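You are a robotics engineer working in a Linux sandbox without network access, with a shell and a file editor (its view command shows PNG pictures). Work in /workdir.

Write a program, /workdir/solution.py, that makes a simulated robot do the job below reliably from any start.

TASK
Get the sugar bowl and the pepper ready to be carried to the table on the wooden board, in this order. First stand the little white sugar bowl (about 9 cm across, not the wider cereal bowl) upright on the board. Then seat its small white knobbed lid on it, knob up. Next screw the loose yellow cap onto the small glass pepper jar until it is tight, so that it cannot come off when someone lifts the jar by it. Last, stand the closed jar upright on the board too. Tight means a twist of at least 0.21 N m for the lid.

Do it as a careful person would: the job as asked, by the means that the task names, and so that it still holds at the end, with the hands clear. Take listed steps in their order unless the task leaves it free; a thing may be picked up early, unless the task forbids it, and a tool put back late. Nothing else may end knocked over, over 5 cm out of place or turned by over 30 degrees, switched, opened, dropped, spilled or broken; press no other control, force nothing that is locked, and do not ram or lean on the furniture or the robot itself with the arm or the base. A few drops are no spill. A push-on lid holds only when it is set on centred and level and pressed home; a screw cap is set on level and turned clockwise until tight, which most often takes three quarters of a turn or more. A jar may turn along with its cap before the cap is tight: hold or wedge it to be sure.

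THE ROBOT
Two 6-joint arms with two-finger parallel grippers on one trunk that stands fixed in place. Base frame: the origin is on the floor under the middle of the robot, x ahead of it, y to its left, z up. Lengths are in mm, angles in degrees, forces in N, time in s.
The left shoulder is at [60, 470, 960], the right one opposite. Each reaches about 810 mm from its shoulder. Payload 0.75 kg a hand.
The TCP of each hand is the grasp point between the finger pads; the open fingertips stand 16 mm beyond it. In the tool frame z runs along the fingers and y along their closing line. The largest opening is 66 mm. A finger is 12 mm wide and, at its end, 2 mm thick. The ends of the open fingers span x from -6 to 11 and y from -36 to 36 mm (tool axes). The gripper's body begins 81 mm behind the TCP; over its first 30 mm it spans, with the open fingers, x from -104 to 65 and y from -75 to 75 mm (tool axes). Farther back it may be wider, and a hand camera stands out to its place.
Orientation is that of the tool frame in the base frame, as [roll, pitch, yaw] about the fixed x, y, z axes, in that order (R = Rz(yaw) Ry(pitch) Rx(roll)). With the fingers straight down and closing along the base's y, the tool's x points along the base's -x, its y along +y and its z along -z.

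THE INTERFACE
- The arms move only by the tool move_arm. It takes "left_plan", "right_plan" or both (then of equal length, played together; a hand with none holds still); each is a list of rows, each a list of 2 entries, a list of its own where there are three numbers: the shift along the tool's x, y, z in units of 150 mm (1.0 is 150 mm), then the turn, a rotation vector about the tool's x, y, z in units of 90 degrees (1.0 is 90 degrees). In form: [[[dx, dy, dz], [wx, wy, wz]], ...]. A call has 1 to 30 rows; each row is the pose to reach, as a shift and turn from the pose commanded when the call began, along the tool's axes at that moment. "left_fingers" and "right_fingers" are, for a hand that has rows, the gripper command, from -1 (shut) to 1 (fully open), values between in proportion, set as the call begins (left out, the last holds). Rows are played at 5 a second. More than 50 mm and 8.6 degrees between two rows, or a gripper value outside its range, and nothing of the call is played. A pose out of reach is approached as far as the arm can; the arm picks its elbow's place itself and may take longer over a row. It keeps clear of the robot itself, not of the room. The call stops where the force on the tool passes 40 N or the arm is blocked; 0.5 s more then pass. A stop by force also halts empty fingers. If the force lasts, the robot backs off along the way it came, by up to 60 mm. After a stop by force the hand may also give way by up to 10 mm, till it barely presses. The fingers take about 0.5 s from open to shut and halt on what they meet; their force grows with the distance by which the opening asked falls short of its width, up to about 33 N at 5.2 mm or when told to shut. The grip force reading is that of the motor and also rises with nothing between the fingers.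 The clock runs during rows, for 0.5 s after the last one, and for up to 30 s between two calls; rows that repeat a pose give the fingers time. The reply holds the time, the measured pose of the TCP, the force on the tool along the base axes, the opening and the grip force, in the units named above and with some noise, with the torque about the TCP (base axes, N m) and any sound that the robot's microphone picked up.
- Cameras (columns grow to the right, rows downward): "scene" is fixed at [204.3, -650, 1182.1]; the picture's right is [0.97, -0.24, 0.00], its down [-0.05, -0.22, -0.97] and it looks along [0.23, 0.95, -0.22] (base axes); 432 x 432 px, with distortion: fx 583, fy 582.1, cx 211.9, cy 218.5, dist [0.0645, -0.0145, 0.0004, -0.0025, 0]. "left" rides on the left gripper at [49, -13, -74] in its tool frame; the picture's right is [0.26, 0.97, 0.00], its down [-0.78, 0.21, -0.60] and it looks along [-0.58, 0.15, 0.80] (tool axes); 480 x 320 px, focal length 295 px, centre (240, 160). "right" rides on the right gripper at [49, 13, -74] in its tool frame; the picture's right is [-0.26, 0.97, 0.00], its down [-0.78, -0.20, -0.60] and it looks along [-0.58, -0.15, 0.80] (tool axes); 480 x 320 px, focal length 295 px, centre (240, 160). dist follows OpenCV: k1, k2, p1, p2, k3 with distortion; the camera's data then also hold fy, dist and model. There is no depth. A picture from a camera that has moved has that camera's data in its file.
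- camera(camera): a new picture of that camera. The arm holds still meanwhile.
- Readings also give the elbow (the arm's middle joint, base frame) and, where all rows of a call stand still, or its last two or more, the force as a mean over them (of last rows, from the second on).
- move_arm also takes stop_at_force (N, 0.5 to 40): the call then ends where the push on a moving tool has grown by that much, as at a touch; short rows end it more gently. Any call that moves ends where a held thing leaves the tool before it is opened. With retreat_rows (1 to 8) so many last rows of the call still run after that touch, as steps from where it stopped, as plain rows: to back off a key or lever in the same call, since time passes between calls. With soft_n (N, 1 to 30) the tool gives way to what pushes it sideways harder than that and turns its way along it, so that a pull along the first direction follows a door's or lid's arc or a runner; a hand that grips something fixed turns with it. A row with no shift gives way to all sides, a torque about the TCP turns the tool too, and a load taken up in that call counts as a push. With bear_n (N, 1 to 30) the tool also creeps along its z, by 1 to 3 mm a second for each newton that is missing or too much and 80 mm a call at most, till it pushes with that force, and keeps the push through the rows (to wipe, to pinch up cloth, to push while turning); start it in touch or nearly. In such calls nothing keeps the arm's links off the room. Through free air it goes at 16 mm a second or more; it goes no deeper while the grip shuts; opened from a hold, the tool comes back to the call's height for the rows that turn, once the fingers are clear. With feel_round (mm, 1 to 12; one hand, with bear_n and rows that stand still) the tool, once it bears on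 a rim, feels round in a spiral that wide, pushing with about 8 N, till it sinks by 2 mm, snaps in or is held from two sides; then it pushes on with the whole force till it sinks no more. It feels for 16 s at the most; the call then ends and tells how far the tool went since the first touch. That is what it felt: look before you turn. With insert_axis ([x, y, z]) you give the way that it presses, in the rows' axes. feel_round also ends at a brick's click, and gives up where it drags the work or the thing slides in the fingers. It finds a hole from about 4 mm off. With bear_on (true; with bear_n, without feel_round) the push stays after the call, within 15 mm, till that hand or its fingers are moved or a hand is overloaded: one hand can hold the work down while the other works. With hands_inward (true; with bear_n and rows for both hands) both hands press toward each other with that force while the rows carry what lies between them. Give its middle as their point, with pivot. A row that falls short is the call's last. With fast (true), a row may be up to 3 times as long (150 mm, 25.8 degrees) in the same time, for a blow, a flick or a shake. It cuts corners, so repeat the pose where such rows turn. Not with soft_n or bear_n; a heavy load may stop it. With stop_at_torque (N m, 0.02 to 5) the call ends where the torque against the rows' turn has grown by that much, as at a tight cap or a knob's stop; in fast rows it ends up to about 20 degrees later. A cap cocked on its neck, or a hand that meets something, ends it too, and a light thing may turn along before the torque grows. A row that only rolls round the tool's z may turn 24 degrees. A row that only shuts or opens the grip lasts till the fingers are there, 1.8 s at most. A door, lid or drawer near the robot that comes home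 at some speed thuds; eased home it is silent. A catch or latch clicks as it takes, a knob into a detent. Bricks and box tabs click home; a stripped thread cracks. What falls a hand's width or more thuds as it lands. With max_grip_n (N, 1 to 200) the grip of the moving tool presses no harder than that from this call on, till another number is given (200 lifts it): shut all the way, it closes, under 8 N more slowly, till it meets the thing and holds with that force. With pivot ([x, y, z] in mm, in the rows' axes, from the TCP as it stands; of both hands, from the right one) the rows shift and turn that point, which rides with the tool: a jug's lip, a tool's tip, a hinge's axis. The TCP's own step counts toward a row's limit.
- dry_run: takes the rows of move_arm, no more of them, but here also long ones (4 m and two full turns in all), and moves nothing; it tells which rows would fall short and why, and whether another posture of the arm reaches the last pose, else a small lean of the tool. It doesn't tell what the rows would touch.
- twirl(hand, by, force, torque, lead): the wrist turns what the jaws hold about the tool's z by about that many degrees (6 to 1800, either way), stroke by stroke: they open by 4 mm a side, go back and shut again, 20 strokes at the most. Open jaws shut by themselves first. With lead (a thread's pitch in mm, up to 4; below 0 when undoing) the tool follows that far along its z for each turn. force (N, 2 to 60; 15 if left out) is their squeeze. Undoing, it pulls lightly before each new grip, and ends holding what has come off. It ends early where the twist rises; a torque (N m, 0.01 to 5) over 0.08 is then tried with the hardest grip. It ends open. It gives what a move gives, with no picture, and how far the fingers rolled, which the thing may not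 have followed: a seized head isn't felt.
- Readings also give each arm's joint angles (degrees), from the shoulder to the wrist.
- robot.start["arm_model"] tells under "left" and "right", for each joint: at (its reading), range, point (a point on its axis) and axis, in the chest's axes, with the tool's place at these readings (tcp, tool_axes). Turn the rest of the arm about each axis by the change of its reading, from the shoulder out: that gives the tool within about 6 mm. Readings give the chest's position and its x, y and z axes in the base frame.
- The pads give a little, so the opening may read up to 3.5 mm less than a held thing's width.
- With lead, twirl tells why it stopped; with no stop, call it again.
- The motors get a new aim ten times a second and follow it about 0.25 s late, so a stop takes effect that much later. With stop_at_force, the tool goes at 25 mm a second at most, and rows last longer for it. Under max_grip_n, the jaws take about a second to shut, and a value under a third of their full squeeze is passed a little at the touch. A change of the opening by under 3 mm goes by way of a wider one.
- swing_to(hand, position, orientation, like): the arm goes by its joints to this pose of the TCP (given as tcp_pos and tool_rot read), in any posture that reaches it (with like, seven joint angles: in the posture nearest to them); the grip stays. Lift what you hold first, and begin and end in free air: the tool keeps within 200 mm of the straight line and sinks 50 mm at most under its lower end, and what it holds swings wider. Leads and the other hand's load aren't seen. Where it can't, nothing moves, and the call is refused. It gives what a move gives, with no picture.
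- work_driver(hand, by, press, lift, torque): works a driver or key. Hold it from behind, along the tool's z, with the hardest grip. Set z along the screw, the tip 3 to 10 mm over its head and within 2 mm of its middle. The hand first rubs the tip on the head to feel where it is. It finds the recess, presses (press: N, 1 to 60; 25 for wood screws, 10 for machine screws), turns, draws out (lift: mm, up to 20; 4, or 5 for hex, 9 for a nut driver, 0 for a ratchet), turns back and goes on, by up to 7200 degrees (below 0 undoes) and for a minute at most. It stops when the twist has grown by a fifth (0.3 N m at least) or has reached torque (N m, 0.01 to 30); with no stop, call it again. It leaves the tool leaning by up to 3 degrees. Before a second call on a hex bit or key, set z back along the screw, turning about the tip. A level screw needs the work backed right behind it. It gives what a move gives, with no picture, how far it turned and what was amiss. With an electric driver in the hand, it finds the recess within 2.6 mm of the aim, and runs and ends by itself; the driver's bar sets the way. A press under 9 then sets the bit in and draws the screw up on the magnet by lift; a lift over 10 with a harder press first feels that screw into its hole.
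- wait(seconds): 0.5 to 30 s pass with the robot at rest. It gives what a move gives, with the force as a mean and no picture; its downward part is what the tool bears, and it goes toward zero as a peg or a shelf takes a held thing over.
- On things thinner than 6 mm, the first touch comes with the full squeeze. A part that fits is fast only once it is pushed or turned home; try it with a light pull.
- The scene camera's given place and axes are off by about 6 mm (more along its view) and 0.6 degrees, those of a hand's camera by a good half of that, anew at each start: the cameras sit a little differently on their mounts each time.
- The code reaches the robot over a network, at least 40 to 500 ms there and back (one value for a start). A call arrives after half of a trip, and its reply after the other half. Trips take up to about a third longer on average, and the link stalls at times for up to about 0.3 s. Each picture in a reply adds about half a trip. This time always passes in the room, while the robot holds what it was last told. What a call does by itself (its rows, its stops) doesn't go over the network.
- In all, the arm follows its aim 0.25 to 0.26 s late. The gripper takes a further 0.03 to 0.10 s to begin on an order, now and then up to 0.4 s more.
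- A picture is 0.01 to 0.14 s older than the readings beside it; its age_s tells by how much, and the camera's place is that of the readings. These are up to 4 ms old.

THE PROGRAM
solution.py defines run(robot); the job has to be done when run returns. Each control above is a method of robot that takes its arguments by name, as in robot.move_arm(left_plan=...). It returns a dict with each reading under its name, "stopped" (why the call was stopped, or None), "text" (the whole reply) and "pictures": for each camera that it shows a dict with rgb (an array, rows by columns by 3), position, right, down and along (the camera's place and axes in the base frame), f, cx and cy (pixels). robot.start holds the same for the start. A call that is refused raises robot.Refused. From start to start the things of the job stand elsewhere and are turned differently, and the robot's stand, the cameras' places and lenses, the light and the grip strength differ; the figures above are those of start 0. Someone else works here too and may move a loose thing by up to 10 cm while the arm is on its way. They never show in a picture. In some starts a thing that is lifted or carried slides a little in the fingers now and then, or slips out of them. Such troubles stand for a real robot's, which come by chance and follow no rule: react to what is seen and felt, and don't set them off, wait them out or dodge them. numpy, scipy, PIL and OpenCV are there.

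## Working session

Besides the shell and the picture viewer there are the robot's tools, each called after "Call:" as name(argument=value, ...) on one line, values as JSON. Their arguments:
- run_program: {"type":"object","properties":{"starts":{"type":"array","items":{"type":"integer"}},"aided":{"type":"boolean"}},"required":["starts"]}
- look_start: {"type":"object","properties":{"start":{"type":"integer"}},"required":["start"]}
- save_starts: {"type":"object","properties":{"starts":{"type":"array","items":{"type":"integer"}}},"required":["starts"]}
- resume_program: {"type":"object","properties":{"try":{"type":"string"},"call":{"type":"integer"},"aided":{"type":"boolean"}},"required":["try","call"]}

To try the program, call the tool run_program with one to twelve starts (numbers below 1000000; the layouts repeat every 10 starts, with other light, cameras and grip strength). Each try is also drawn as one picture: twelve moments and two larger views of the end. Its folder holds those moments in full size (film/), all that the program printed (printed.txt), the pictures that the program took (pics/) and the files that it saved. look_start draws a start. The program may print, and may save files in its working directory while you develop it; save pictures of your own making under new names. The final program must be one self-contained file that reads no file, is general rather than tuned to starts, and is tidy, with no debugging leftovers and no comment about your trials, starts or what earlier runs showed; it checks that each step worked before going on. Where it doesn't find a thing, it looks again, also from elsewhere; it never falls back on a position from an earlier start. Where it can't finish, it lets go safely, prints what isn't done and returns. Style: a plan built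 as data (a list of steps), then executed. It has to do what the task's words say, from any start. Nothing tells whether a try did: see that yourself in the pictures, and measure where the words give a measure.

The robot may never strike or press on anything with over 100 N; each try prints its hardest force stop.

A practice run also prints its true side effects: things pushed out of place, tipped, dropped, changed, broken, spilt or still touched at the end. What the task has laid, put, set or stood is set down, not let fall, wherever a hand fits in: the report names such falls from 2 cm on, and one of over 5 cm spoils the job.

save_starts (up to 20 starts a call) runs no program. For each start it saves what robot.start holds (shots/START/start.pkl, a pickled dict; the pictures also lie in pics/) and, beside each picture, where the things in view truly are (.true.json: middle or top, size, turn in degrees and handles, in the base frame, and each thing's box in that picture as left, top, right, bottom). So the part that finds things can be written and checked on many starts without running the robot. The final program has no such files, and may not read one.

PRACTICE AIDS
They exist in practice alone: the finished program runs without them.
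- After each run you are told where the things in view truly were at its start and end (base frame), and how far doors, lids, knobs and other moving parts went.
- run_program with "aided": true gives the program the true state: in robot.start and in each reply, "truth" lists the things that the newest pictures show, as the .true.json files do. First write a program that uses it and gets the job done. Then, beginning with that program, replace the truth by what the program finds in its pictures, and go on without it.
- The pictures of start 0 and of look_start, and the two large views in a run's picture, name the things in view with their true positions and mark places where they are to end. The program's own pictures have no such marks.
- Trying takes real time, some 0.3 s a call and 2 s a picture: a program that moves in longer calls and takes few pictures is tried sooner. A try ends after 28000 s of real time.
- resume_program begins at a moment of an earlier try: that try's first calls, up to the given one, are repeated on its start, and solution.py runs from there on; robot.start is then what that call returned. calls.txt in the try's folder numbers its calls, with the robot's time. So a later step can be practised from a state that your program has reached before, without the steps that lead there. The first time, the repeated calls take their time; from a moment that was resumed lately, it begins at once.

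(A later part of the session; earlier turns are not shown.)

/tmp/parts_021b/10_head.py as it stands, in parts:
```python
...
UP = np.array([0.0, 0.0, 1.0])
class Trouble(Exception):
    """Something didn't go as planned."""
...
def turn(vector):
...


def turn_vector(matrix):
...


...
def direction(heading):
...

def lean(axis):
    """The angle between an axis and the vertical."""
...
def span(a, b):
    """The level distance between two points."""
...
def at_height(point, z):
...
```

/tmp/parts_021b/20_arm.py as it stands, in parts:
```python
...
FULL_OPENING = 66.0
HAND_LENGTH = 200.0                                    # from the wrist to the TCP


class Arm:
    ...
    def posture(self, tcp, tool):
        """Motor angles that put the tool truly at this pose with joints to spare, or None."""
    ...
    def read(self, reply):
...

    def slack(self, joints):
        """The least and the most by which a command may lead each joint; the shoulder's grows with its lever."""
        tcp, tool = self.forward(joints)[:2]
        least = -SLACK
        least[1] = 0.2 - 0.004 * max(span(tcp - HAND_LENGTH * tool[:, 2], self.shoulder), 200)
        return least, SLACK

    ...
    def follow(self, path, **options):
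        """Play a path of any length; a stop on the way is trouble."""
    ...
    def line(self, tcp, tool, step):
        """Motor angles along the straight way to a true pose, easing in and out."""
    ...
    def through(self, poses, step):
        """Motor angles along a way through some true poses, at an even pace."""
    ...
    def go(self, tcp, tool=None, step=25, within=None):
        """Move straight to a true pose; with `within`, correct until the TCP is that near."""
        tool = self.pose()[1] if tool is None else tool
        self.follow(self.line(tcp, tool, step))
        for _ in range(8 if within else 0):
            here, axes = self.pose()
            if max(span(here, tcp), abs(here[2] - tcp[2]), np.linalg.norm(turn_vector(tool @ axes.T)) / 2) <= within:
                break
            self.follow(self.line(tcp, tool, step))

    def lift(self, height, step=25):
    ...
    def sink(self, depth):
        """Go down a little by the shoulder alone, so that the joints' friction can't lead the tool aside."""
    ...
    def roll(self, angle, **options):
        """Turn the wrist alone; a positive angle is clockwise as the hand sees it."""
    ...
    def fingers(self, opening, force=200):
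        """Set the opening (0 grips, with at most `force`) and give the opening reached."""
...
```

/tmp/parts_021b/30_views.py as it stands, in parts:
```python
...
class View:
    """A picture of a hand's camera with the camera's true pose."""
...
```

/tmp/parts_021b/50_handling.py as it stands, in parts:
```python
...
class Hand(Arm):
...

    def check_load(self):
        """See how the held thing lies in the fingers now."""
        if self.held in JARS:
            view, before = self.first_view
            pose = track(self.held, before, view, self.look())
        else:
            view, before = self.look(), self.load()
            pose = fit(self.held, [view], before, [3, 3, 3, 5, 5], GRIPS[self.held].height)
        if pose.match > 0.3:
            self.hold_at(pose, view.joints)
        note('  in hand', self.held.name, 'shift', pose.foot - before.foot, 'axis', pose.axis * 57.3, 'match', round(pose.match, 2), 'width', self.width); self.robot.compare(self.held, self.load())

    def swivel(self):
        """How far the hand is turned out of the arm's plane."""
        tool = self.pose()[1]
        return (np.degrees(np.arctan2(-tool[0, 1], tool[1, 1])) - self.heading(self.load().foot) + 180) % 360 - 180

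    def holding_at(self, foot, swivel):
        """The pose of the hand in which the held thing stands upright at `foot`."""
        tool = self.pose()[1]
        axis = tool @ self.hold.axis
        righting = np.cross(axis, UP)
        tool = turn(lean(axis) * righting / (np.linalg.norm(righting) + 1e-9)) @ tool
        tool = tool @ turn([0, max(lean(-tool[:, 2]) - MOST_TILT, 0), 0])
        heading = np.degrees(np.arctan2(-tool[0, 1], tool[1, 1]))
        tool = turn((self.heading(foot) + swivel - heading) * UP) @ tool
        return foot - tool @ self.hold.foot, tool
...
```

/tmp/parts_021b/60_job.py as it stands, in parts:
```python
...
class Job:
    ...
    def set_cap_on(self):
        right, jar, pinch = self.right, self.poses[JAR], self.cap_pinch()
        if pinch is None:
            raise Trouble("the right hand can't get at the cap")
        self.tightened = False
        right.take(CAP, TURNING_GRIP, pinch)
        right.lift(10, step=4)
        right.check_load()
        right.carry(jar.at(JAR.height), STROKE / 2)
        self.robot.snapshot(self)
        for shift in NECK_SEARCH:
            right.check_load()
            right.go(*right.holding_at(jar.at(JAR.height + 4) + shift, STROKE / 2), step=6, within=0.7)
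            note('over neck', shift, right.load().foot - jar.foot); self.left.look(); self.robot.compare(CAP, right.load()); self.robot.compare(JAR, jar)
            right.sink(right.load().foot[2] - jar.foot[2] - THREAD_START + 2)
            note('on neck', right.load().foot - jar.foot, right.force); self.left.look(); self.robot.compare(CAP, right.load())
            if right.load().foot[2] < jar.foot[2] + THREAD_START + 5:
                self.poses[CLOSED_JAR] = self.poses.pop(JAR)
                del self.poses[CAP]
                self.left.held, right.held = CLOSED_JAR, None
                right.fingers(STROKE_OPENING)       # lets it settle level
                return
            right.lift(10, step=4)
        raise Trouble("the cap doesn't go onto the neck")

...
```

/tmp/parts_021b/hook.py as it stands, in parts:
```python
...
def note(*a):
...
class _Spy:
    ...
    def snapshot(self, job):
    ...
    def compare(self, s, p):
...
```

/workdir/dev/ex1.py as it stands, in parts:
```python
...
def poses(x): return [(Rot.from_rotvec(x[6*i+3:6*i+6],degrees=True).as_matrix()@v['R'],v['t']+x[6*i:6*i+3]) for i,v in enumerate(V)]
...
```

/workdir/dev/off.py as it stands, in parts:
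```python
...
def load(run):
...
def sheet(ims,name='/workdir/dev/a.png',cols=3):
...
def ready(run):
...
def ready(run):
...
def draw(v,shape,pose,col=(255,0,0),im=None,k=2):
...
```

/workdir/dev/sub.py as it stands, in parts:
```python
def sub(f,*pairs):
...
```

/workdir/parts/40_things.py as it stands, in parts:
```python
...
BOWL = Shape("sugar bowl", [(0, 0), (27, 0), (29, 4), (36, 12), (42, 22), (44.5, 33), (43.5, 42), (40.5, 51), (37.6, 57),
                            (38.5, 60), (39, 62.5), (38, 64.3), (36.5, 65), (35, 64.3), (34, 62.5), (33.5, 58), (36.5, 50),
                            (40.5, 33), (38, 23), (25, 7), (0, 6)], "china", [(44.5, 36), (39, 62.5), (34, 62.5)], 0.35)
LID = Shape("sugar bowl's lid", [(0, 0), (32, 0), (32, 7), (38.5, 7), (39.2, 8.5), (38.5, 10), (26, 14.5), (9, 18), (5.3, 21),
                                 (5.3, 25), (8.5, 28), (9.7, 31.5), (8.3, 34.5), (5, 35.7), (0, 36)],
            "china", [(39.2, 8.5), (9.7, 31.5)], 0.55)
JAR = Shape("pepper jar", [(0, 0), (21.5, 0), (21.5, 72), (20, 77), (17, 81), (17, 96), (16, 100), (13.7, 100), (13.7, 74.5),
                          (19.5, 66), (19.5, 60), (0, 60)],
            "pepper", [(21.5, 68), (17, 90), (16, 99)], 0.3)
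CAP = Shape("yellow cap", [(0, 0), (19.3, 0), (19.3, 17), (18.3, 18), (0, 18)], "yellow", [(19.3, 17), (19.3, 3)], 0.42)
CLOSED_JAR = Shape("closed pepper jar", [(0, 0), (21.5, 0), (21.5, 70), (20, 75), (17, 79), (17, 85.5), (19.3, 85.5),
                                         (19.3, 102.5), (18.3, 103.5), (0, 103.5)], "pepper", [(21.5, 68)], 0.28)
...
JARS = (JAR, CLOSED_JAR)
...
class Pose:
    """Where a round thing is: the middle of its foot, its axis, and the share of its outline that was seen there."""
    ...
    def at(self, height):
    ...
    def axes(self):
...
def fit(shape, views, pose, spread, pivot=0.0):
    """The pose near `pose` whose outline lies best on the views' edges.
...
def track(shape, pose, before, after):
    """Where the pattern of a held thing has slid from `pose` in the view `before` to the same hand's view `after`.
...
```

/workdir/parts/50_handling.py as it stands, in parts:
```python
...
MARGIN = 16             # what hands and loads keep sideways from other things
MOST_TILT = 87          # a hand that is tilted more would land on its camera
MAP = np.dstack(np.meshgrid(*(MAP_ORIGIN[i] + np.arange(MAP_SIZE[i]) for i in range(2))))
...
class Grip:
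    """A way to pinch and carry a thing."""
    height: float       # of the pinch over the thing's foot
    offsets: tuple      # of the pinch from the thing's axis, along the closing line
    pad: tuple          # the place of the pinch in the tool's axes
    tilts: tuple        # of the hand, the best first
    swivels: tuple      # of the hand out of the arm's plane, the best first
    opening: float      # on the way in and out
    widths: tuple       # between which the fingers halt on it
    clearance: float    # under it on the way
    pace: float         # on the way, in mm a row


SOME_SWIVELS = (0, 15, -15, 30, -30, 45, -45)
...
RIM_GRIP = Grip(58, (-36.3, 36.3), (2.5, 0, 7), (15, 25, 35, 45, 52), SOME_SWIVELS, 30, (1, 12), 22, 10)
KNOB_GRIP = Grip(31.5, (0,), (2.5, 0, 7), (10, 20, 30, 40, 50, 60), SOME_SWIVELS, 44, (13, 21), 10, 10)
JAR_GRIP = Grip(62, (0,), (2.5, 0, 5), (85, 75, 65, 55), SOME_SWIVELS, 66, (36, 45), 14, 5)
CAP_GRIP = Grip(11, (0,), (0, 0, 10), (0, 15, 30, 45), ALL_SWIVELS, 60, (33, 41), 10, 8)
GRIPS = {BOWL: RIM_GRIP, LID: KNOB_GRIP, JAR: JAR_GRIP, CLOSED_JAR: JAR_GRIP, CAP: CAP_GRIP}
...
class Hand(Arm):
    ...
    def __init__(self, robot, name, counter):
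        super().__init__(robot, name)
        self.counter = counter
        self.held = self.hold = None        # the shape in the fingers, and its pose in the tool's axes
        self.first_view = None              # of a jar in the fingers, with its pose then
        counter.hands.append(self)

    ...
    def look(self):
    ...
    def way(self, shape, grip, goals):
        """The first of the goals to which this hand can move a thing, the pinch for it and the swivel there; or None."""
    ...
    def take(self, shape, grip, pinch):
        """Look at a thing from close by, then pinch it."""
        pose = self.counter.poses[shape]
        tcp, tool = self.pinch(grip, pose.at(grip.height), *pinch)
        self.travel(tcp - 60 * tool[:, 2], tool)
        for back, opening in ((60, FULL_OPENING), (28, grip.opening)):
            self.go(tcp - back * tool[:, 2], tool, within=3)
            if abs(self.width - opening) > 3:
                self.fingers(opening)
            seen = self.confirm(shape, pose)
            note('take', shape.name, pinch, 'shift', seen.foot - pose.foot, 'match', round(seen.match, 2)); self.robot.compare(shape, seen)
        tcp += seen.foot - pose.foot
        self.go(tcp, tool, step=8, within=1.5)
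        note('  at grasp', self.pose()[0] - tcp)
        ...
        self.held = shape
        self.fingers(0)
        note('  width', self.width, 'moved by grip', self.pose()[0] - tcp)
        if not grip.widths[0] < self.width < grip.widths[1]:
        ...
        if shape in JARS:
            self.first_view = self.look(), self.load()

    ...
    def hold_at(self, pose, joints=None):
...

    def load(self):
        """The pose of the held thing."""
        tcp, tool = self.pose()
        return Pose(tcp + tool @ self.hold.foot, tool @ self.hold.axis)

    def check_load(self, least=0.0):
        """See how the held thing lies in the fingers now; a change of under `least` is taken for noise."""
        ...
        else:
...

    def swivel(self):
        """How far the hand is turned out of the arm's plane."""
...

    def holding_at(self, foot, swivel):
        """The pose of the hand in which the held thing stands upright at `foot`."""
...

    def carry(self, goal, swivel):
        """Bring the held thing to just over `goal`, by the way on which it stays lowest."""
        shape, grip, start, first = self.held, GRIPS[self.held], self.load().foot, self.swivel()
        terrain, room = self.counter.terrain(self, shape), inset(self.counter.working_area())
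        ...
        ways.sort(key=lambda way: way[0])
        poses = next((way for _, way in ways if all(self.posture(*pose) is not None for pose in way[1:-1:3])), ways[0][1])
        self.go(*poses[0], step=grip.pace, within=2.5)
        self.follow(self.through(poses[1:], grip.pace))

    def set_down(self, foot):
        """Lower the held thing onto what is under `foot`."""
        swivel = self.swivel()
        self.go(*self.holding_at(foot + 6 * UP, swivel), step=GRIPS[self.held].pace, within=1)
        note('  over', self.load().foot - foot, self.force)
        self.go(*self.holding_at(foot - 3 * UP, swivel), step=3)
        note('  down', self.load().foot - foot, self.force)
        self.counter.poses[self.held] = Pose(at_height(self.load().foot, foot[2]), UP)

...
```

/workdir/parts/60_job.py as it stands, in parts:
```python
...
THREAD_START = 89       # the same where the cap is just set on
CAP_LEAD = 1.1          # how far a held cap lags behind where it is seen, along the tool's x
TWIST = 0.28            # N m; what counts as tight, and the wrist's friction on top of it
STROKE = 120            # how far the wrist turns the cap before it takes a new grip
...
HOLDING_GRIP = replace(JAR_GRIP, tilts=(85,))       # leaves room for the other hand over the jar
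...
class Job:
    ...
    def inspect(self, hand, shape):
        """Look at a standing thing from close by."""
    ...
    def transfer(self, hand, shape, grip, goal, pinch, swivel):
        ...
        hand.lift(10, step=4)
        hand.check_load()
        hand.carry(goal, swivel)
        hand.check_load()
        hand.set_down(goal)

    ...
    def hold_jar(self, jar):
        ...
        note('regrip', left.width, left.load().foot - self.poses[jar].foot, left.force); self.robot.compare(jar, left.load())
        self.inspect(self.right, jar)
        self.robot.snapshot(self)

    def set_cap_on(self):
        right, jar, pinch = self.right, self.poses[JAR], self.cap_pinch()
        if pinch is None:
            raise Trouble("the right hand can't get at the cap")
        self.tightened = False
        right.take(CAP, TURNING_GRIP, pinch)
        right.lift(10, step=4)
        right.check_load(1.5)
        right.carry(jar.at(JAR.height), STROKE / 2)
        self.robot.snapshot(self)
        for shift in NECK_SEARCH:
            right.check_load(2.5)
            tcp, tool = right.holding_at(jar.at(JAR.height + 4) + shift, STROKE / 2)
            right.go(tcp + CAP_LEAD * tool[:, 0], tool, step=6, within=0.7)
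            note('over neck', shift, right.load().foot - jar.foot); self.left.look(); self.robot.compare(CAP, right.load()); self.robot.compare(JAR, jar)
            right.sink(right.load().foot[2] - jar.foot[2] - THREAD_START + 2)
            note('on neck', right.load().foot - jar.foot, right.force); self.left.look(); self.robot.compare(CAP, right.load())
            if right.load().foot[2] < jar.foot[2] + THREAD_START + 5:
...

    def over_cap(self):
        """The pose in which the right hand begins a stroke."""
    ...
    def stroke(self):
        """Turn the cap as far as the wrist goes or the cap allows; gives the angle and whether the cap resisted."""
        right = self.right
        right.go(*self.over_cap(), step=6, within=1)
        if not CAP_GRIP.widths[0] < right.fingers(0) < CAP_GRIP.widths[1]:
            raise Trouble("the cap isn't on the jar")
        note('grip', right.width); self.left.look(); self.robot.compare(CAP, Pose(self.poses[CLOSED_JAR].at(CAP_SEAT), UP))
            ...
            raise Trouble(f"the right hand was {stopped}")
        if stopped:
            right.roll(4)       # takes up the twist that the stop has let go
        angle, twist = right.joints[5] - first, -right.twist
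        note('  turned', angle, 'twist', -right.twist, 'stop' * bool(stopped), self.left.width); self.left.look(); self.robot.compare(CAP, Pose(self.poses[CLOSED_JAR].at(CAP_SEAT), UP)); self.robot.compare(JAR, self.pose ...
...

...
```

```bash
cd /workdir; cat > dev/hc.py <<'EOF'
import sys; sys.path.insert(0,'/workdir/dev')
from off import *
SH={s.name:s for s in (BOWL,LID,CAP,JAR,CLOSED_JAR)}
def cases(names):
    for f in sorted(glob.glob('/tmp/cases_*.pkl')):
        for c in pickle.load(open(f,'rb')):
            if c['shape'] not in names: continue
            v=View.__new__(View)
            for k in ('rgb','lens','position','axes','clear','pale','grey'): v.__dict__[k]=c[k]
            yield c,v,SH[c['shape']],Pose(*c['before'])
def err(c,s,p):
    t=c['truth']; return f"E{np.round(p.at(s.height/2)-c['offset']-t['centre'],1)} tilt {lean(p.axis):.0f}/{t['tilt']} m{p.match:.2f}"
EOF
cat > /tmp/v.py <<'EOF'
import sys; sys.path.insert(0,'/workdir/dev')
from hc import *
import time
np.set_printoptions(precision=0)
ims=[]
for c,v,s,b in cases([BOWL.name,LID.name]):
    tcp,tool=c['hand']; h=GRIPS[s].height; t0=time.time()
    first=fit(s,[v],b,[3,3,3,5,5],h); res=[]
    if first.match>.55: continue
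    pinch=tcp+tool@GRIPS[s].pad
    for slide,swing in product((0,6,12),(0,-15,15,-35,35)):
        R=turn(swing*tool[:,1]); g=Pose(pinch+R@(b.foot-pinch)-slide*UP,R@b.axis)
        res.append((fit(s,[v],g,[3,3,3,5,5],h),slide,swing))
    res.sort(key=lambda r:-r[0].match)
    print(c['run'][:3]+c['run'][-2:],c['call'],s.name[-4:],'w',c['width'],'first',err(c,s,first),'| best',res[0][1:],err(c,s,res[0][0]),'%.1fs'%(time.time()-t0))
    if first.match<.32 or c['width']<3.5: ims.append(cv2.resize(draw(v,s,res[0][0],(0,255,0),draw(v,s,first)),None,fx=.5,fy=.5,interpolation=cv2.INTER_AREA))
sheet(ims)
EOF
python3 /tmp/v.py | sed 's/  */ /g'
```

```text
01720 46 bowl w 4.7 first E[-2. -5. -2.] tilt 2/8 m0.29 | best (12, 15) E[ -4. 0. -12.] tilt 16/8 m0.33 0.5s
01720 50 bowl w 4.7 first E[ 4. -0. -3.] tilt 6/7 m0.44 | best (0, 0) E[ 4. -0. -3.] tilt 6/7 m0.44 0.5s
01721 87 bowl w 4.4 first E[-2. 1. -3.] tilt 7/8 m0.42 | best (0, 0) E[-2. 1. -3.] tilt 7/8 m0.42 0.5s
01721 91 bowl w 4.4 first E[1. 0. 1.] tilt 3/5 m0.50 | best (0, 0) E[1. 0. 1.] tilt 3/5 m0.50 0.5s
01722 84 bowl w 6.9 first E[-2. 0. -1.] tilt 3/3 m0.40 | best (6, 0) E[-2. 2. -7.] tilt 10/3 m0.54 0.5s
01722 88 bowl w 7.1 first E[ 2. -0. 2.] tilt 0/2 m0.35 | best (6, 0) E[ 0. 2. -4.] tilt 10/2 m0.51 0.5s
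01723 45 bowl w 5.4 first E[-0. -1. -2.] tilt 5/7 m0.42 | best (0, 0) E[-0. -1. -2.] tilt 5/7 m0.42 0.5s
01725 47 bowl w 5.8 first E[-3. 0. -1.] tilt 4/6 m0.31 | best (6, -15) E[ 5. -5. -5.] tilt 15/6 m0.33 0.5s
01725 51 bowl w 5.7 first E[-2. -0. 1.] tilt 2/3 m0.53 | best (0, 0) E[-2. -0. 1.] tilt 2/3 m0.53 0.5s
01726 45 bowl w 5.2 first E[ 1. -1. -1.] tilt 4/8 m0.30 | best (6, -15) E[ 6. -5. -6.] tilt 15/8 m0.34 0.5s
01726 52 bowl w 5.2 first E[-1. -1. -1.] tilt 6/7 m0.54 | best (0, 0) E[-1. -1. -1.] tilt 6/7 m0.54 0.5s
01931 46 bowl w 6.8 first E[-1. 1. -0.] tilt 3/4 m0.39 | best (6, 15) E[ -9. 4. -10.] tilt 18/4 m0.50 0.5s
01931 51 bowl w 6.7 first E[-0. 0. 1.] tilt 0/2 m0.46 | best (0, 0) E[-0. 0. 1.] tilt 0/2 m0.46 0.5s
01934 45 bowl w 4.8 first E[ 1. -1. -4.] tilt 7/9 m0.44 | best (6, 0) E[ 2. -2. -8.] tilt 6/9 m0.53 0.6s
01934 49 bowl w 4.8 first E[-3. -0. 0.] tilt 2/3 m0.42 | best (6, 0) E[-3. 0. -3.] tilt 3/3 m0.46 0.6s
01937 86 bowl w 4.6 first E[-0. -0. -1.] tilt 4/5 m0.41 | best (6, 0) E[ 0. -1. -4.] tilt 3/5 m0.45 0.6s
01937 91 bowl w 4.6 first E[-3. -0. -0.] tilt 1/2 m0.41 | best (6, 0) E[-2. -0. -3.] tilt 1/2 m0.42 0.6s
01938 102 bowl w 3.2 first E[-10. -0. 12.] tilt 4/13 m0.49 | best (0, 15) E[-10. -0. 12.] tilt 14/13 m0.55 0.6s
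01939 45 bowl w 6.8 first E[2. 0. 1.] tilt 6/5 m0.54 | best (12, 15) E[-4. 3. -9.] tilt 13/5 m0.62 0.5s
01939 53 bowl w 5.5 first E[6. 5. 9.] tilt 2/5 m0.20 | best (6, 0) E[3. 1. 3.] tilt 4/5 m0.57 0.5s
01942 49 bowl w 5.2 first E[-1. -0. 0.] tilt 3/4 m0.38 | best (6, -15) E[ 3. -4. -5.] tilt 8/4 m0.44 0.5s
01942 54 bowl w 5.2 first E[ 2. -0. 1.] tilt 0/1 m0.35 | best (6, 0) E[ 3. -0. -1.] tilt 2/1 m0.41 0.5s
02142 44 bowl w 5.4 first E[-1. 1. 1.] tilt 2/2 m0.40 | best (6, -15) E[ 3. -3. -5.] tilt 8/2 m0.45 0.5s
02142 48 bowl w 5.4 first E[2. 1. 2.] tilt 1/1 m0.39 | best (6, 0) E[ 3. 0. -0.] tilt 1/1 m0.42 0.6s
02143 47 bowl w 5.2 first E[ 2. -2. -4.] tilt 7/10 m0.41 | best (0, 0) E[ 2. -2. -4.] tilt 7/10 m0.41 0.5s
02143 51 bowl w 5.1 first E[ 2. -1. -2.] tilt 1/3 m0.53 | best (0, 0) E[ 2. -1. -2.] tilt 1/3 m0.53 0.6s
02145 88 bowl w 6.8 first E[ 2. -1. -3.] tilt 2/4 m0.29 | best (6, 0) E[-0. 3. -5.] tilt 9/4 m0.59 0.5s
02145 92 bowl w 6.7 first E[ 0. -1. -3.] tilt 5/4 m0.30 | best (6, 0) E[-3. 2. -6.] tilt 8/4 m0.54 0.5s
02146 49 bowl w 5.5 first E[-1. 1. -2.] tilt 6/7 m0.47 | best (0, 0) E[-1. 1. -2.] tilt 6/7 m0.47 0.5s
02146 53 bowl w 5.5 first E[-4. 0. -0.] tilt 0/2 m0.49 | best (0, 0) E[-4. 0. -0.] tilt 0/2 m0.49 0.5s
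02247 45 bowl w 5.0 first E[-1. 1. -1.] tilt 4/5 m0.40 | best (12, 0) E[ 2. -1. -9.] tilt 2/5 m0.44 0.6s
02247 49 bowl w 5.0 first E[-4. 1. 1.] tilt 1/2 m0.38 | best (6, 0) E[-2. 0. -2.] tilt 1/2 m0.40 0.5s
02249 88 bowl w 5.3 first E[ 2. -1. -4.] tilt 5/8 m0.54 | best (0, 0) E[ 2. -1. -4.] tilt 5/8 m0.54 0.5s
02249 94 bowl w 3.1 first E[-2. 2. 12.] tilt 4/2 m0.20 | best (6, 0) E[-1. -2. 3.] tilt 1/2 m0.44 0.5s
02249 164 bowl w 4.3 first E[ 1. -1. -4.] tilt 6/8 m0.54 | best (0, 0) E[ 1. -1. -4.] tilt 6/8 m0.54 0.5s
02249 167 bowl w 4.3 first E[ 1. -1. -5.] tilt 2/3 m0.47 | best (0, 0) E[ 1. -1. -5.] tilt 2/3 m0.47 0.6s
02249 196 bowl w 5.7 first E[-0. 0. -1.] tilt 5/7 m0.51 | best (0, 0) E[-0. 0. -1.] tilt 5/7 m0.51 0.5s
02251 88 bowl w 5.1 first E[-1. 1. 1.] tilt 3/4 m0.38 | best (0, 0) E[-1. 1. 1.] tilt 3/4 m0.38 0.4s
02251 92 bowl w 5.1 first E[0. 0. 0.] tilt 0/1 m0.35 | best (6, 0) E[ 2. -1. -2.] tilt 2/1 m0.38 0.4s
02252 47 bowl w 5.2 first E[-2. 1. 3.] tilt 2/1 m0.46 | best (0, 0) E[-2. 1. 3.] tilt 2/1 m0.46 0.5s
02252 100 bowl w 5.7 first E[-1. 1. 0.] tilt 2/2 m0.53 | best (6, 0) E[-1. 2. -0.] tilt 2/2 m0.61 0.5s
02252 179 lid w 18.8 first E[-10. 7. 4.] tilt 4/45 m0.28 | best (12, -35) E[ 3. -0. 2.] tilt 46/45 m0.68 0.4s
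02252 243 bowl w 4.2 first E[4. 1. 0.] tilt 5/6 m0.51 | best (0, 0) E[4. 1. 0.] tilt 5/6 m0.51 0.5s
02252 246 bowl w 4.2 first E[2. 0. 2.] tilt 1/2 m0.51 | best (6, 0) E[2. 1. 0.] tilt 2/2 m0.53 0.5s
02253 48 bowl w 5.6 first E[-1. 0. -2.] tilt 5/6 m0.50 | best (0, 0) E[-1. 0. -2.] tilt 5/6 m0.50 0.5s
```

View /workdir/dev/a.png

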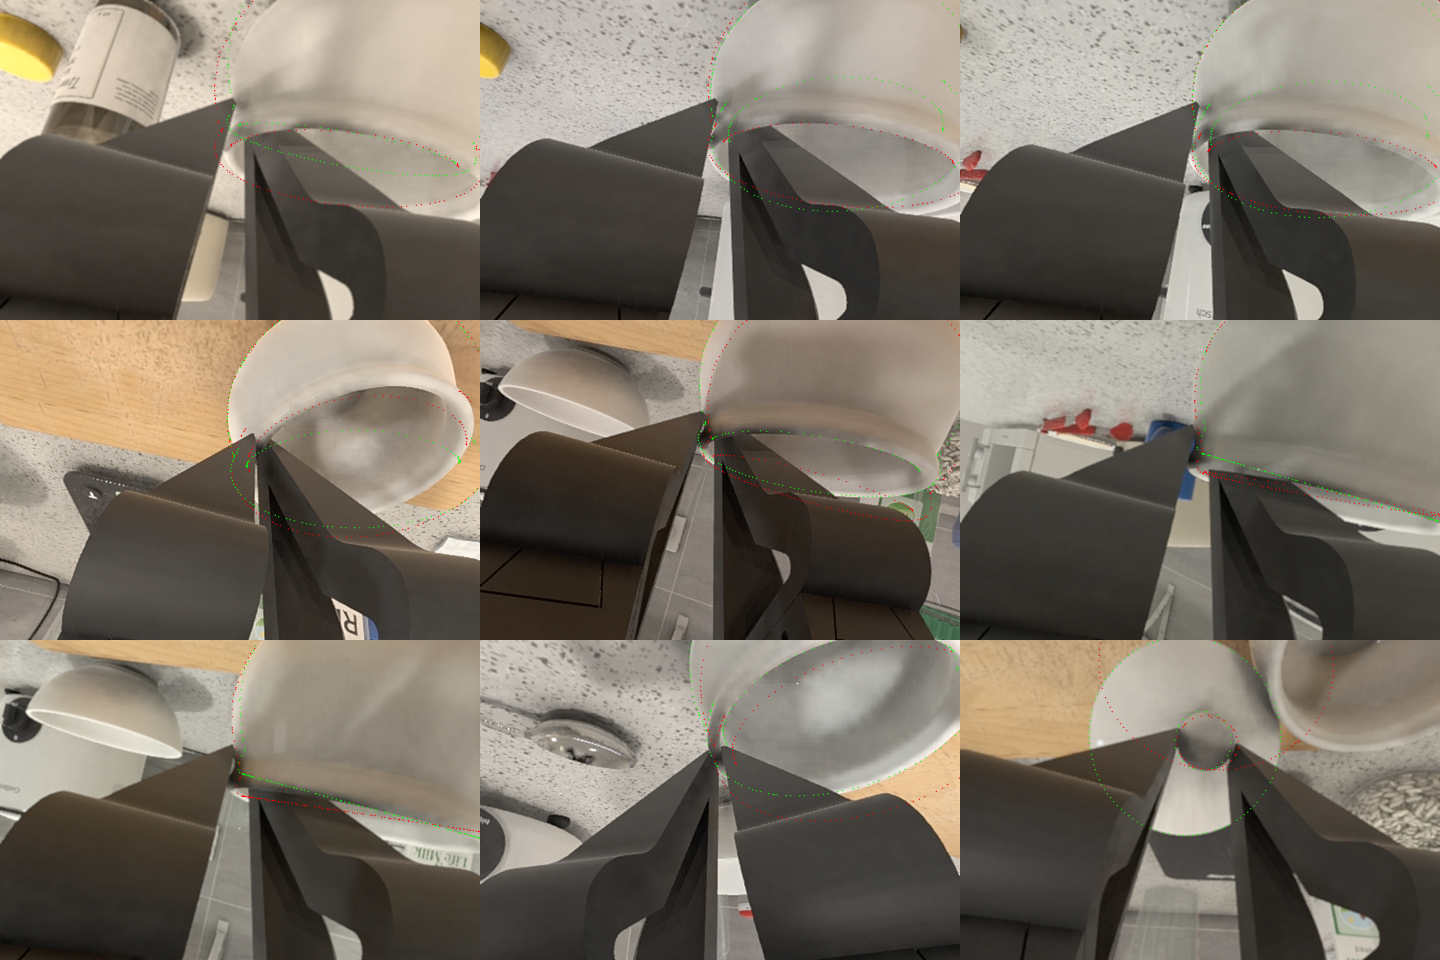

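```bash
cd /workdir; cat > /tmp/v.py <<'EOF'
import sys; sys.path.insert(0,'/workdir/dev')
from hc import *
np.set_printoptions(precision=0)
bad=0;n=0
for c,v,s,b in cases([CAP.name,LID.name]):
    tcp,tool=c['hand']; h=GRIPS[s].height
    first=fit(s,[v],b,[3,3,3,5,5],h); res=[]
    pinch=tcp+tool@GRIPS[s].pad
    for slide,swing in product((0,6,12),(0,-15,15,-35,35)):
        R=turn(swing*tool[:,1]); g=Pose(pinch+R@(b.foot-pinch)-slide*UP,R@b.axis)
        res.append((fit(s,[v],g,[3,3,3,5,5],h),slide,swing))
    res.sort(key=lambda r:-r[0].match+0.005*r[1]+0.002*abs(r[2])); n+=1
    p=res[0][0]
    if max(np.linalg.norm(p.at(x)-first.at(x)) for x in (0,25))>2:
        print(c['run'][:3]+c['run'][-2:],c['call'],s.name[-4:],'w',c['width'],'first',err(c,s,first),'| best',res[0][1:],err(c,s,res[0][0]))
print(n)
EOF
python3 /tmp/v.py | sed 's/  */ /g'
```

```text
01721 181 cap w 37.3 first E[-1. -1. -1.] tilt 1/1 m0.49 | best (0, -15) E[-3. -1. -1.] tilt 15/1 m0.53
01937 180 cap w 37.9 first E[-0. -1. -1.] tilt 1/1 m0.40 | best (0, -15) E[-1. -2. -1.] tilt 14/1 m0.45
01938 187 cap w 37.0 first E[ 2. 0. -3.] tilt 1/0 m0.42 | best (0, -15) E[ 1. -0. -3.] tilt 13/0 m0.47
01938 414 cap w 37.7 first E[ 1. 1. -3.] tilt 0/1 m0.44 | best (0, -15) E[-0. -0. -2.] tilt 15/1 m0.47
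02143 257 cap w 37.8 first E[ 0. -1. -1.] tilt 2/1 m0.34 | best (0, -15) E[ 1. -2. -0.] tilt 13/1 m0.38
02145 218 cap w 38.1 first E[-0. -0. -0.] tilt 1/5 m0.44 | best (6, -15) E[-0. -2. 0.] tilt 14/5 m0.50
02248 141 cap w 37.3 first E[ 1. 1. -5.] tilt 2/0 m0.54 | best (0, -15) E[ 1. -0. -5.] tilt 16/0 m0.57
02248 144 cap w 37.3 first E[ 1. -1. -3.] tilt 3/0 m0.40 | best (0, -15) E[ 1. -1. -3.] tilt 10/0 m0.45
02249 310 cap w 38.3 first E[ 0. -1. 1.] tilt 2/1 m0.35 | best (6, 15) E[-0. -0. 1.] tilt 5/1 m0.42
02249 334 cap w 38.3 first E[ 0. -1. 0.] tilt 2/1 m0.28 | best (0, -15) E[ 0. -3. 1.] tilt 14/1 m0.31
02252 179 lid w 18.8 first E[-10. 7. 4.] tilt 4/45 m0.28 | best (12, -35) E[ 3. -0. 2.] tilt 46/45 m0.68
02252 569 cap w 38.0 first E[-1. 0. -2.] tilt 1/0 m0.50 | best (0, -15) E[-1. -1. -1.] tilt 13/0 m0.55
143
```

```bash
cd /workdir; cat > /tmp/e2.py <<'EOF'
import sys; sys.path.insert(0,'/workdir/dev')
from sub import sub
sub('20_arm.py',
('''HAND_LENGTH = 200.0                                    # from the wrist to the TCP
''','''HAND_LENGTH = 200.0                                    # from the wrist to the TCP
PRESSING = 20                                          # N; friction alone doesn't read as such an upward force
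'''),
('''    def slack(self, joints):
''','''    def notice(self, reply):
        """Read where the arm has been pushed to while its command stood."""
        command = self.joints + self.trail
        self.read(reply)
        self.trail = command - self.joints

    def presses(self):
        return self.force[2] > PRESSING

    def slack(self, joints):
'''),
('''correct until the TCP is that near."""''','''correct until the TCP is that near or the hand presses."""'''),
('''            if max(span(here, tcp), abs(here[2] - tcp[2]), np.linalg.norm(turn_vector(tool @ axes.T)) / 2) <= within:
                break
''','''            miss = max(span(here, tcp), abs(here[2] - tcp[2]), np.linalg.norm(turn_vector(tool @ axes.T)) / 2)
            if miss <= within or self.presses() and tcp[2] < here[2]:
                break
'''))
s=open('/workdir/parts/50_handling.py').read()
a=s.index('    def check_load('); b=s.index('    def swivel(self)')
s=s[:a]+'''    def check_load(self):
        """See how the held thing lies in the fingers now."""
        shape, grip, view = self.held, GRIPS[self.held], self.look()
        if shape in JARS:
            first_view, first_pose = self.first_sight
            pose, joints = track(shape, first_pose, first_view, view), first_view.joints
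        else:
            pose, joints = fit(shape, [view], self.load(), [3, 3, 3, 5, 5], grip.height), view.joints
            if abs(self.width / self.gap - 1) > 0.12 or pose.match < 0.6 * shape.least_match:
                fits = [fit(shape, [view], guess, [3, 3, 3, 5, 5], grip.height) for guess in self.slips()]
                pose = max(fits, key=lambda pose: pose.match)
                note('  slipped', self.gap, self.width, [float(round(p.match, 2)) for p in fits])
        before, self.gap = self.load(joints), self.width
        if pose.match > 0.3 and max(np.linalg.norm(pose.at(h) - before.at(h)) for h in (0, 25)) > grip.blur:
            self.hold_at(pose, joints)
        note('  in hand', self.held.name, 'shift', pose.foot - before.foot, 'axis', pose.axis * 57.3, 'match', round(pose.match, 2), 'width', self.width); self.robot.compare(self.held, self.load())

    def slips(self):
        """Poses to which the held thing may have slid down, or swung about the fingers' closing line."""
        (tcp, tool), pose = self.pose(), self.load()
        pinch = tcp + tool @ GRIPS[self.held].pad
        for slide, angle in product((0, 6, 12), (0, -15, 15, -35, 35)):
            swing = turn(angle * tool[:, 1])
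            yield Pose(pinch + swing @ (pose.foot - pinch) - slide * UP, swing @ pose.axis)

'''+s[b:]
open('/workdir/parts/50_handling.py','w').write(s)
sub('50_handling.py',
('''    pace: float         # on the way, in mm a row
''','''    pace: float         # on the way, in mm a row
    blur: float = 0.0   # a slide that seems smaller than this isn't believed
'''),
('(13, 21), 10, 10)','(13, 21), 18, 10)'),
('(33, 41), 10, 8)','(33, 41), 14, 8, 2.5)'),
('''MOST_TILT = 87 ''','''LEG = 14                # how many centimetres a thing is carried between two looks at it
MOST_TILT = 87 '''),
('''        self.first_view = None              # of a jar in the fingers, with its pose then
''','''        self.gap = None                     # between the fingers at the last look at it
        self.first_sight = None             # of a jar in the fingers: the view and its pose in it
'''),
('''        self.fingers(0)
        note('  width',''','''        self.gap = self.fingers(0)
        note('  width','''),
('self.first_view = self.look(), self.load()','self.first_sight = self.look(), self.load()'),
('''    def load(self):
        """The pose of the held thing."""
        tcp, tool = self.pose()
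''','''    def load(self, joints=None):
        """The pose of the held thing."""
        tcp, tool = self.pose(joints)
'''),
('''    def carry(self, goal, swivel):
        """Bring the held thing to just over `goal`, by the way on which it stays lowest."""
''','''    def route(self, goal, swivel):
        """The hand's poses, a centimetre apart, on the lowest way of the held thing to just over `goal`."""
'''),
('''        poses = next((way for _, way in ways if all(self.posture(*pose) is not None for pose in way[1:-1:3])), ways[0][1])
        self.go(*poses[0], step=grip.pace, within=2.5)
        self.follow(self.through(poses[1:], grip.pace))
''','''        return next((way for _, way in ways if all(self.posture(*pose) is not None for pose in way[1:-1:3])), ways[0][1])

    def carry(self, goal, swivel):
        """Bring the held thing to just over `goal` leg by leg, and see before each how it lies in the fingers."""
        pace = GRIPS[self.held].pace
        for _ in range(12):
            self.check_load()
            first, *rest = self.route(goal, swivel)
            leg = rest if len(rest) < 1.4 * LEG else rest[:LEG]
            self.go(*first, step=pace, within=2.5)
            self.follow(self.through(leg, pace))
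            if leg is rest:
                return
        raise Trouble(f"the {self.name} hand finds no way with the {self.held.name}")
'''),
('''        swivel = self.swivel()
        self.go(*self.holding_at(foot + 6 * UP''','''        self.check_load()
        swivel = self.swivel()
        self.go(*self.holding_at(foot + 6 * UP'''),
('''        self.go(*self.holding_at(foot - 3 * UP, swivel), step=3)
''','''        if not self.presses():
            self.go(*self.holding_at(foot - 3 * UP, swivel), step=3)
'''),
)
sub('60_job.py',
('''        hand.check_load()
        hand.carry(goal, swivel)
        hand.check_load()
''','''        hand.carry(goal, swivel)
'''),
('''        self.inspect(self.right, jar)
        self.robot.snapshot(self)
''','''        self.inspect(self.right, jar)
        self.pause()
        left.hold_at(self.poses[jar])
        self.robot.snapshot(self)

    def pause(self):
        """Let things come to rest, and read both arms."""
        reply = self.robot.wait(seconds=1)
        for hand in self.counter.hands:
            hand.notice(reply)

    def follow_jar(self):
        """The held jar's pose; the left hand gives way with it when it is pushed."""
        self.pause()
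        jar = self.poses[self.left.held]
        jar.foot = at_height(self.left.load().at(HOLDING_GRIP.height), jar.foot[2])
        return jar
'''),
('''        right.check_load(1.5)
''',''),
('''            right.check_load(2.5)
''','''            right.check_load()
            jar = self.follow_jar()
'''),
('''            note('on neck',''','''            self.pause()
            note('on neck','''),
('''        right = self.right
        right.go(*self.over_cap(), step=6, within=1)
''','''        right = self.right
        self.follow_jar()
        right.go(*self.over_cap(), step=6, within=1)
'''),
('''        if stopped:
            right.roll(4)       # takes up the twist that the stop has let go
''','''        for _ in range(3 if stopped else 0):        # takes up the twist that the stop has let go
            right.roll(4)
            if -right.twist > 1.2 * TWIST:
                break
'''),
)
EOF
python3 /tmp/e2.py; sh dev/build.sh; cat dev/resume.py; cat parts/probe7.py; grep -n "snapshot" runs/022_start52/notes.txt; grep -n "snapshot" runs/022_start53/notes.txt
```

```text
"""python3 dev/resume.py RUN CALL PROBE.py -> solution.py which restores the job at that snapshot and runs probe(job)"""
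import sys,pickle,base64,zlib,glob
run,call,probe=sys.argv[1],int(sys.argv[2]),sys.argv[3]
L=pickle.load(open(f'/workdir/runs/{run}/log.pkl','rb')); start=dict(L[0][2]); start.pop('truth',None)
start['pictures']={k:{a:b for a,b in v.items() if a!='rgb'} for k,v in start['pictures'].items()}
snap=pickle.load(open(f'/workdir/runs/{run}/snaps.pkl','rb'))[call]
blob=base64.b64encode(zlib.compress(pickle.dumps((start,snap))))
src=''.join(open(f).read() for f in sorted(glob.glob('/workdir/parts/[0-9]*.py')))+open(probe).read()+f'''
def run(robot):
    import base64, zlib
    start, snap = _pickle.loads(zlib.decompress(base64.b64decode({blob!r})))
    robot.start = start; LOG[0] = ('start', {{}}, start); robot.offset = snap['offset']
    job = Job(robot); C = job.counter; job.calibrated = True; job.tightened = snap['tightened']
    S = {{s.name: s for s in globals().values() if isinstance(s, Shape)}}
    C.level, C.front, C.board = snap['level'], snap['front'], np.unpackbits(snap['board'])[:MAP_SIZE[0] * MAP_SIZE[1]].reshape(MAP_SIZE[::-1]) > 0
    C.poses.update({{S[k]: Pose(*v) for k, v in snap['poses'].items()}})
    for h, d in zip(C.hands, snap['hands']):
        h.__dict__.update(d); h.held = S.get(d['held']); h.hold = d['hold'] and Pose(*d['hold'])
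    robot.calibrated(C)
    probe(job)
'''+open('/workdir/parts/hook.py').read()
open('/workdir/solution.py','w').write(src)


def probe(job):
    right, jar = job.right, job.poses[JAR]
    T = job.robot.truth
    def true(): return np.array(T['lid']['centre']) - T['spice jar']['centre'], T['lid']['tilt']
    for off in [(0, 0), (3, 0), (0, 3), (-3, 0), (0, -3), (2, 2)]:
        aim = jar.at(JAR.height + 4) + [*off, 0]
        for i in range(4):
            right.go(*right.holding_at(aim, -30), step=6, within=0.7)
            offset = job.cap_offset()
            note('hover', off, right.load().foot - aim, 'offset', offset, 'true', *true())
            if span(offset, [0, 0]) < 0.9: break
            aim = at_height(right.load().foot - offset, aim[2])
        before = right.load().foot
        right.sink(right.load().foot[2] - jar.foot[2] - THREAD_START + 2)
        job.left.look(); note('SUNK', right.load().foot - before, right.load().foot[2] - jar.foot[2], right.force, 'true', *true())
        right.lift(20, step=4)
19:snapshot 33
50:snapshot 86
69:snapshot 119
89:snapshot 164
125:snapshot 231
144:snapshot 259
163:snapshot 290
179:snapshot 309
191:snapshot 325
302:snapshot 539
318:snapshot 556
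330:snapshot 571
361:snapshot 632
19:snapshot 33
38:snapshot 66
57:snapshot 96
82:snapshot 131
94:snapshot 145
125:snapshot 206
```

```bash
cd /workdir; cat > parts/probe8.py <<'EOF'


def probe(job):
    right, left = job.right, job.left
    T = job.robot.truth
    job.pause(); left.hold_at(job.poses[JAR]); right.gap = right.width
    def true():
        left.look(); return np.array(T['lid']['centre']) - T['spice jar']['centre'], T['lid']['tilt']
    for r in (1.8, 3):
      for a in (0, 90, 180, 270):
        jar = job.follow_jar()
        tcp, tool = right.holding_at(jar.at(JAR.height + 4) + r * direction(a), STROKE / 2)
        right.go(tcp + CAP_LEAD * tool[:, 0], tool, step=6, within=0.7)
        note('OVER', r, a, 'true', *true())
        right.sink(right.load().foot[2] - jar.foot[2] - THREAD_START + 2)
        job.pause()
        note('  SUNK', right.load().foot - jar.foot, right.force, 'true', *true())
        for k in range(2):
          if right.load().foot[2] > jar.foot[2] + THREAD_START + 5:
            right.roll(-40)
            job.pause()
            note('  ROLLED', right.load().foot - jar.foot, right.force, 'true', *true())
        right.lift(20, step=4)
        right.check_load()
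EOF
python3 dev/resume.py 022_start53 145 parts/probe8.py; python3 -c "import solution"
```

```text
(no output)
```

Call:
resume_program(try="022_start53", call=145, aided=true)

```text
start 53: the program ran to its end; ended at 466 s after 138 calls; force stops 0; side effects: spice jar is still touched; spice jar/cap is still touched; picture: runs/023_start53/film.png
truly, at the start (base frame, mm): sugar bowl middle [487.0, -2.0, 882.0], turned -165.0 degrees; chopping board top [408.0, 363.0, 872.0], turned 94.0 degrees; sugar bowl lid middle [339.0, 65.0, 868.0], turned -52.0 degrees; spice jar middle [488.0, -139.0, 900.0], turned 88.0 degrees; lid middle [430.0, -190.0, 859.0], turned 90.0 degrees; wooden board middle [408.0, 363.0, 861.0], turned 94.0 degrees; kitchen scale tare button middle [624.0, 255.0, 869.0], slid to -0.0 (shut 0.0, open 2.0); cereal bowl middle [640.0, 90.0, 884.0], turned -90.0 degrees; spoon middle [600.0, -130.0, 859.0], turned 94.0 degrees; top bench drawer middle [511.0, 129.0, 706.0], slid to 0.0 (shut 0.0, open 400.0)
truly, at the end (base frame, mm): sugar bowl middle [443.0, 424.0, 904.0], turned -124.0 degrees; chopping board top [408.0, 363.0, 872.0], turned 94.0 degrees; sugar bowl lid middle [443.0, 424.0, 948.0], turned -3.0 degrees; spice jar middle [375.0, -114.0, 900.0], turned 94.0 degrees; lid middle [383.0, -122.0, 979.0], turned 172.0 degrees; spoon middle [600.0, -130.0, 859.0], turned 94.0 degrees; cereal bowl middle [640.0, 90.0, 884.0], turned -90.0 degrees; rice cooker heat dial middle [713.0, -130.0, 902.0], turned to 210.0 degrees (shut 210.0, open 0.0); mug middle [650.0, -350.0, 897.0], turned 150.0 degrees; kitchen scale tare button middle [624.0, 255.0, 869.0], slid to -0.0 (shut 0.0, open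 2.0)
truly, parts that move: kitchen scale tare button slides from 0 (shut) to 2 (open) mm: -0 at the start, -0 to -0 on the way, -0 at the end; top bench drawer slides from 0 (shut) to 400 (open) mm: 0 at the start, 0 to 0 on the way, 0 at the end; rice cooker heat dial turns from 210 (shut) to 0 (open) degrees: 210 at the start, 210 to 210 on the way, 210 at the end; middle bench drawer slides from 0 (shut) to 400 (open) mm: 0 at the start, 0 to 0 on the way, 0 at the end
```

```bash
cd /workdir; grep -E "OVER|SUNK|ROLLED|TROUBLE|call" runs/023_start53/notes.txt | sed 's/  */ /g; s/\[ /[/g'
```

```text
OVER 1.8 0 true [2. 1. 65.] 0
 SUNK [2.3 0.3 97.5] [-10.5 -12.4 6.2] true [2. 3. 59.] 1
 ROLLED [1.9 1.2 97.4] [-2.7 -2.2 11.9] true [1. 2. 59.] 1
 ROLLED [1.9 1.2 97.4] [-2.1 -0.5 12.3] true [1. 2. 59.] 1
OVER 1.8 90 true [1. 3. 65.] 0
 SUNK [0.6 0.8 97.6] [-10.2 -12.8 3.6] true [1. 3. 59.] 1
 ROLLED [0.7 0.8 97.4] [-9.8 -10.4 4.8] true [1. 2. 58.] 2
 ROLLED [0.2 -0.4 91. ] [-4.7 -6.3 0.8] true [0. 1. 52.] 2
OVER 1.8 180 true [-1. 1. 65.] 1
 SUNK [-2.1 -0.5 97.6] [-8.3 -6.7 10.6] true [-2. 1. 59.] 1
 ROLLED [-3.5 2.6 86.8] [-3.2 0.8 4.8] true [1. 0. 48.] 1
OVER 1.8 270 true [3. -6. 65.] 1
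 SUNK [0.2 -2. 97.5] [-10.1 -10.4 7.9] true [3. -5. 59.] 1
 ROLLED [2.3 -1. 97.3] [-1.2 -1.4 10.4] true [4. -4. 59.] 2
 ROLLED [6.9 -1.3 98.2] [7. 4.9 12.1] true [10. -5. 59.] 2
OVER 3 0 true [6. -4. 65.] 2
 SUNK [3.5 0.6 97.7] [-10.2 -12. 7.1] true [6. -3. 59.] 2
 ROLLED [0.2 3.5 91.3] [-2.8 -1.2 4.3] true [2. 0. 52.] 3
OVER 3 90 true [2. -2. 63.] 1
 SUNK [0.3 2.3 99.5] [-9.4 -10.7 10.5] true [3. -2. 59.] 1
 ROLLED [-2.7 3.2 89.9] [0.8 3. 6.8] true [1. -1. 49.] 9
OVER 3 180 true [0. -4. 63.] 7
 SUNK [-1.1 0.2 97.2] [-6.3 -5.7 7.8] true [1. -4. 57.] 9
 ROLLED [-2. 2.2 91.7] [-1.4 1.6 5.1] true [2. -2. 51.] 19
OVER 3 270 true [4. -10. 66.] 2
 SUNK [-1. 0.9 98. ] [-6. -6.4 9.2] true [2. -5. 60.] 2
 ROLLED [-0.9 -2.2 99. ] [6.1 8.3 12.6] true [10. -5. 61.] 17
 ROLLED [-0.2 -6.1 99.1] [2.9 2.6 9. ] true [22. -1. 59.] 31
```

```bash
cd /workdir; cat > /tmp/v.py <<'EOF'
import sys; sys.path.insert(0,'/workdir/dev')
from off import *
np.set_printoptions(precision=1)
for run,lo,hi in (('023_start53',0,400),('022_start49',299,416),('022_start52',330,470)):
    L,arms,V,z=ready(run); print(run)
    V=[v for v in V if lo<=v.call<=hi and v.arm.name=='left']
    v0=V[0]; t0=np.array(v0.truth['spice jar']['centre']); tcp,tool=v0.arm.pose(v0.joints)
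    pose=Pose(at_height(tcp+tool@[2.5,0,5],z),UP)
    for v in V[1::2]:
        p=track(JAR,pose,v0,v) if 'note' in globals() or globals().update(note=lambda *a:0) is None else 0
        t2,R2=v.arm.pose(v.joints); M=lambda x:t2+R2@tool.T@(x-tcp)
        print(v.call,'joints',(M(pose.at(62))-pose.at(62))[:2],'track',(M(p.at(50))-pose.at(50))[:2],'top',(M(p.at(100))-pose.at(100))[:2],'m%.2f'%p.match,'true',(v.truth['spice jar']['centre']-t0)[:2],v.truth['spice jar']['tilt'],'yaw',v.truth['spice jar']['yaw'],'w',v.width)
EOF
python3 /tmp/v.py | sed 's/  */ /g; s/\[ /[/g'
```

```text
023_start53Traceback (most recent call last):
  File "/tmp/v.py", line 10, in <module>
    p=track(JAR,pose,v0,v) if 'note' in globals() or globals().update(note=lambda *a:0) is None else 0
      ~~~~~^^^^^^^^^^^^^^^
  File "parts", line 598, in track
NameError: name 'note' is not defined. Did you mean: 'None'?
```

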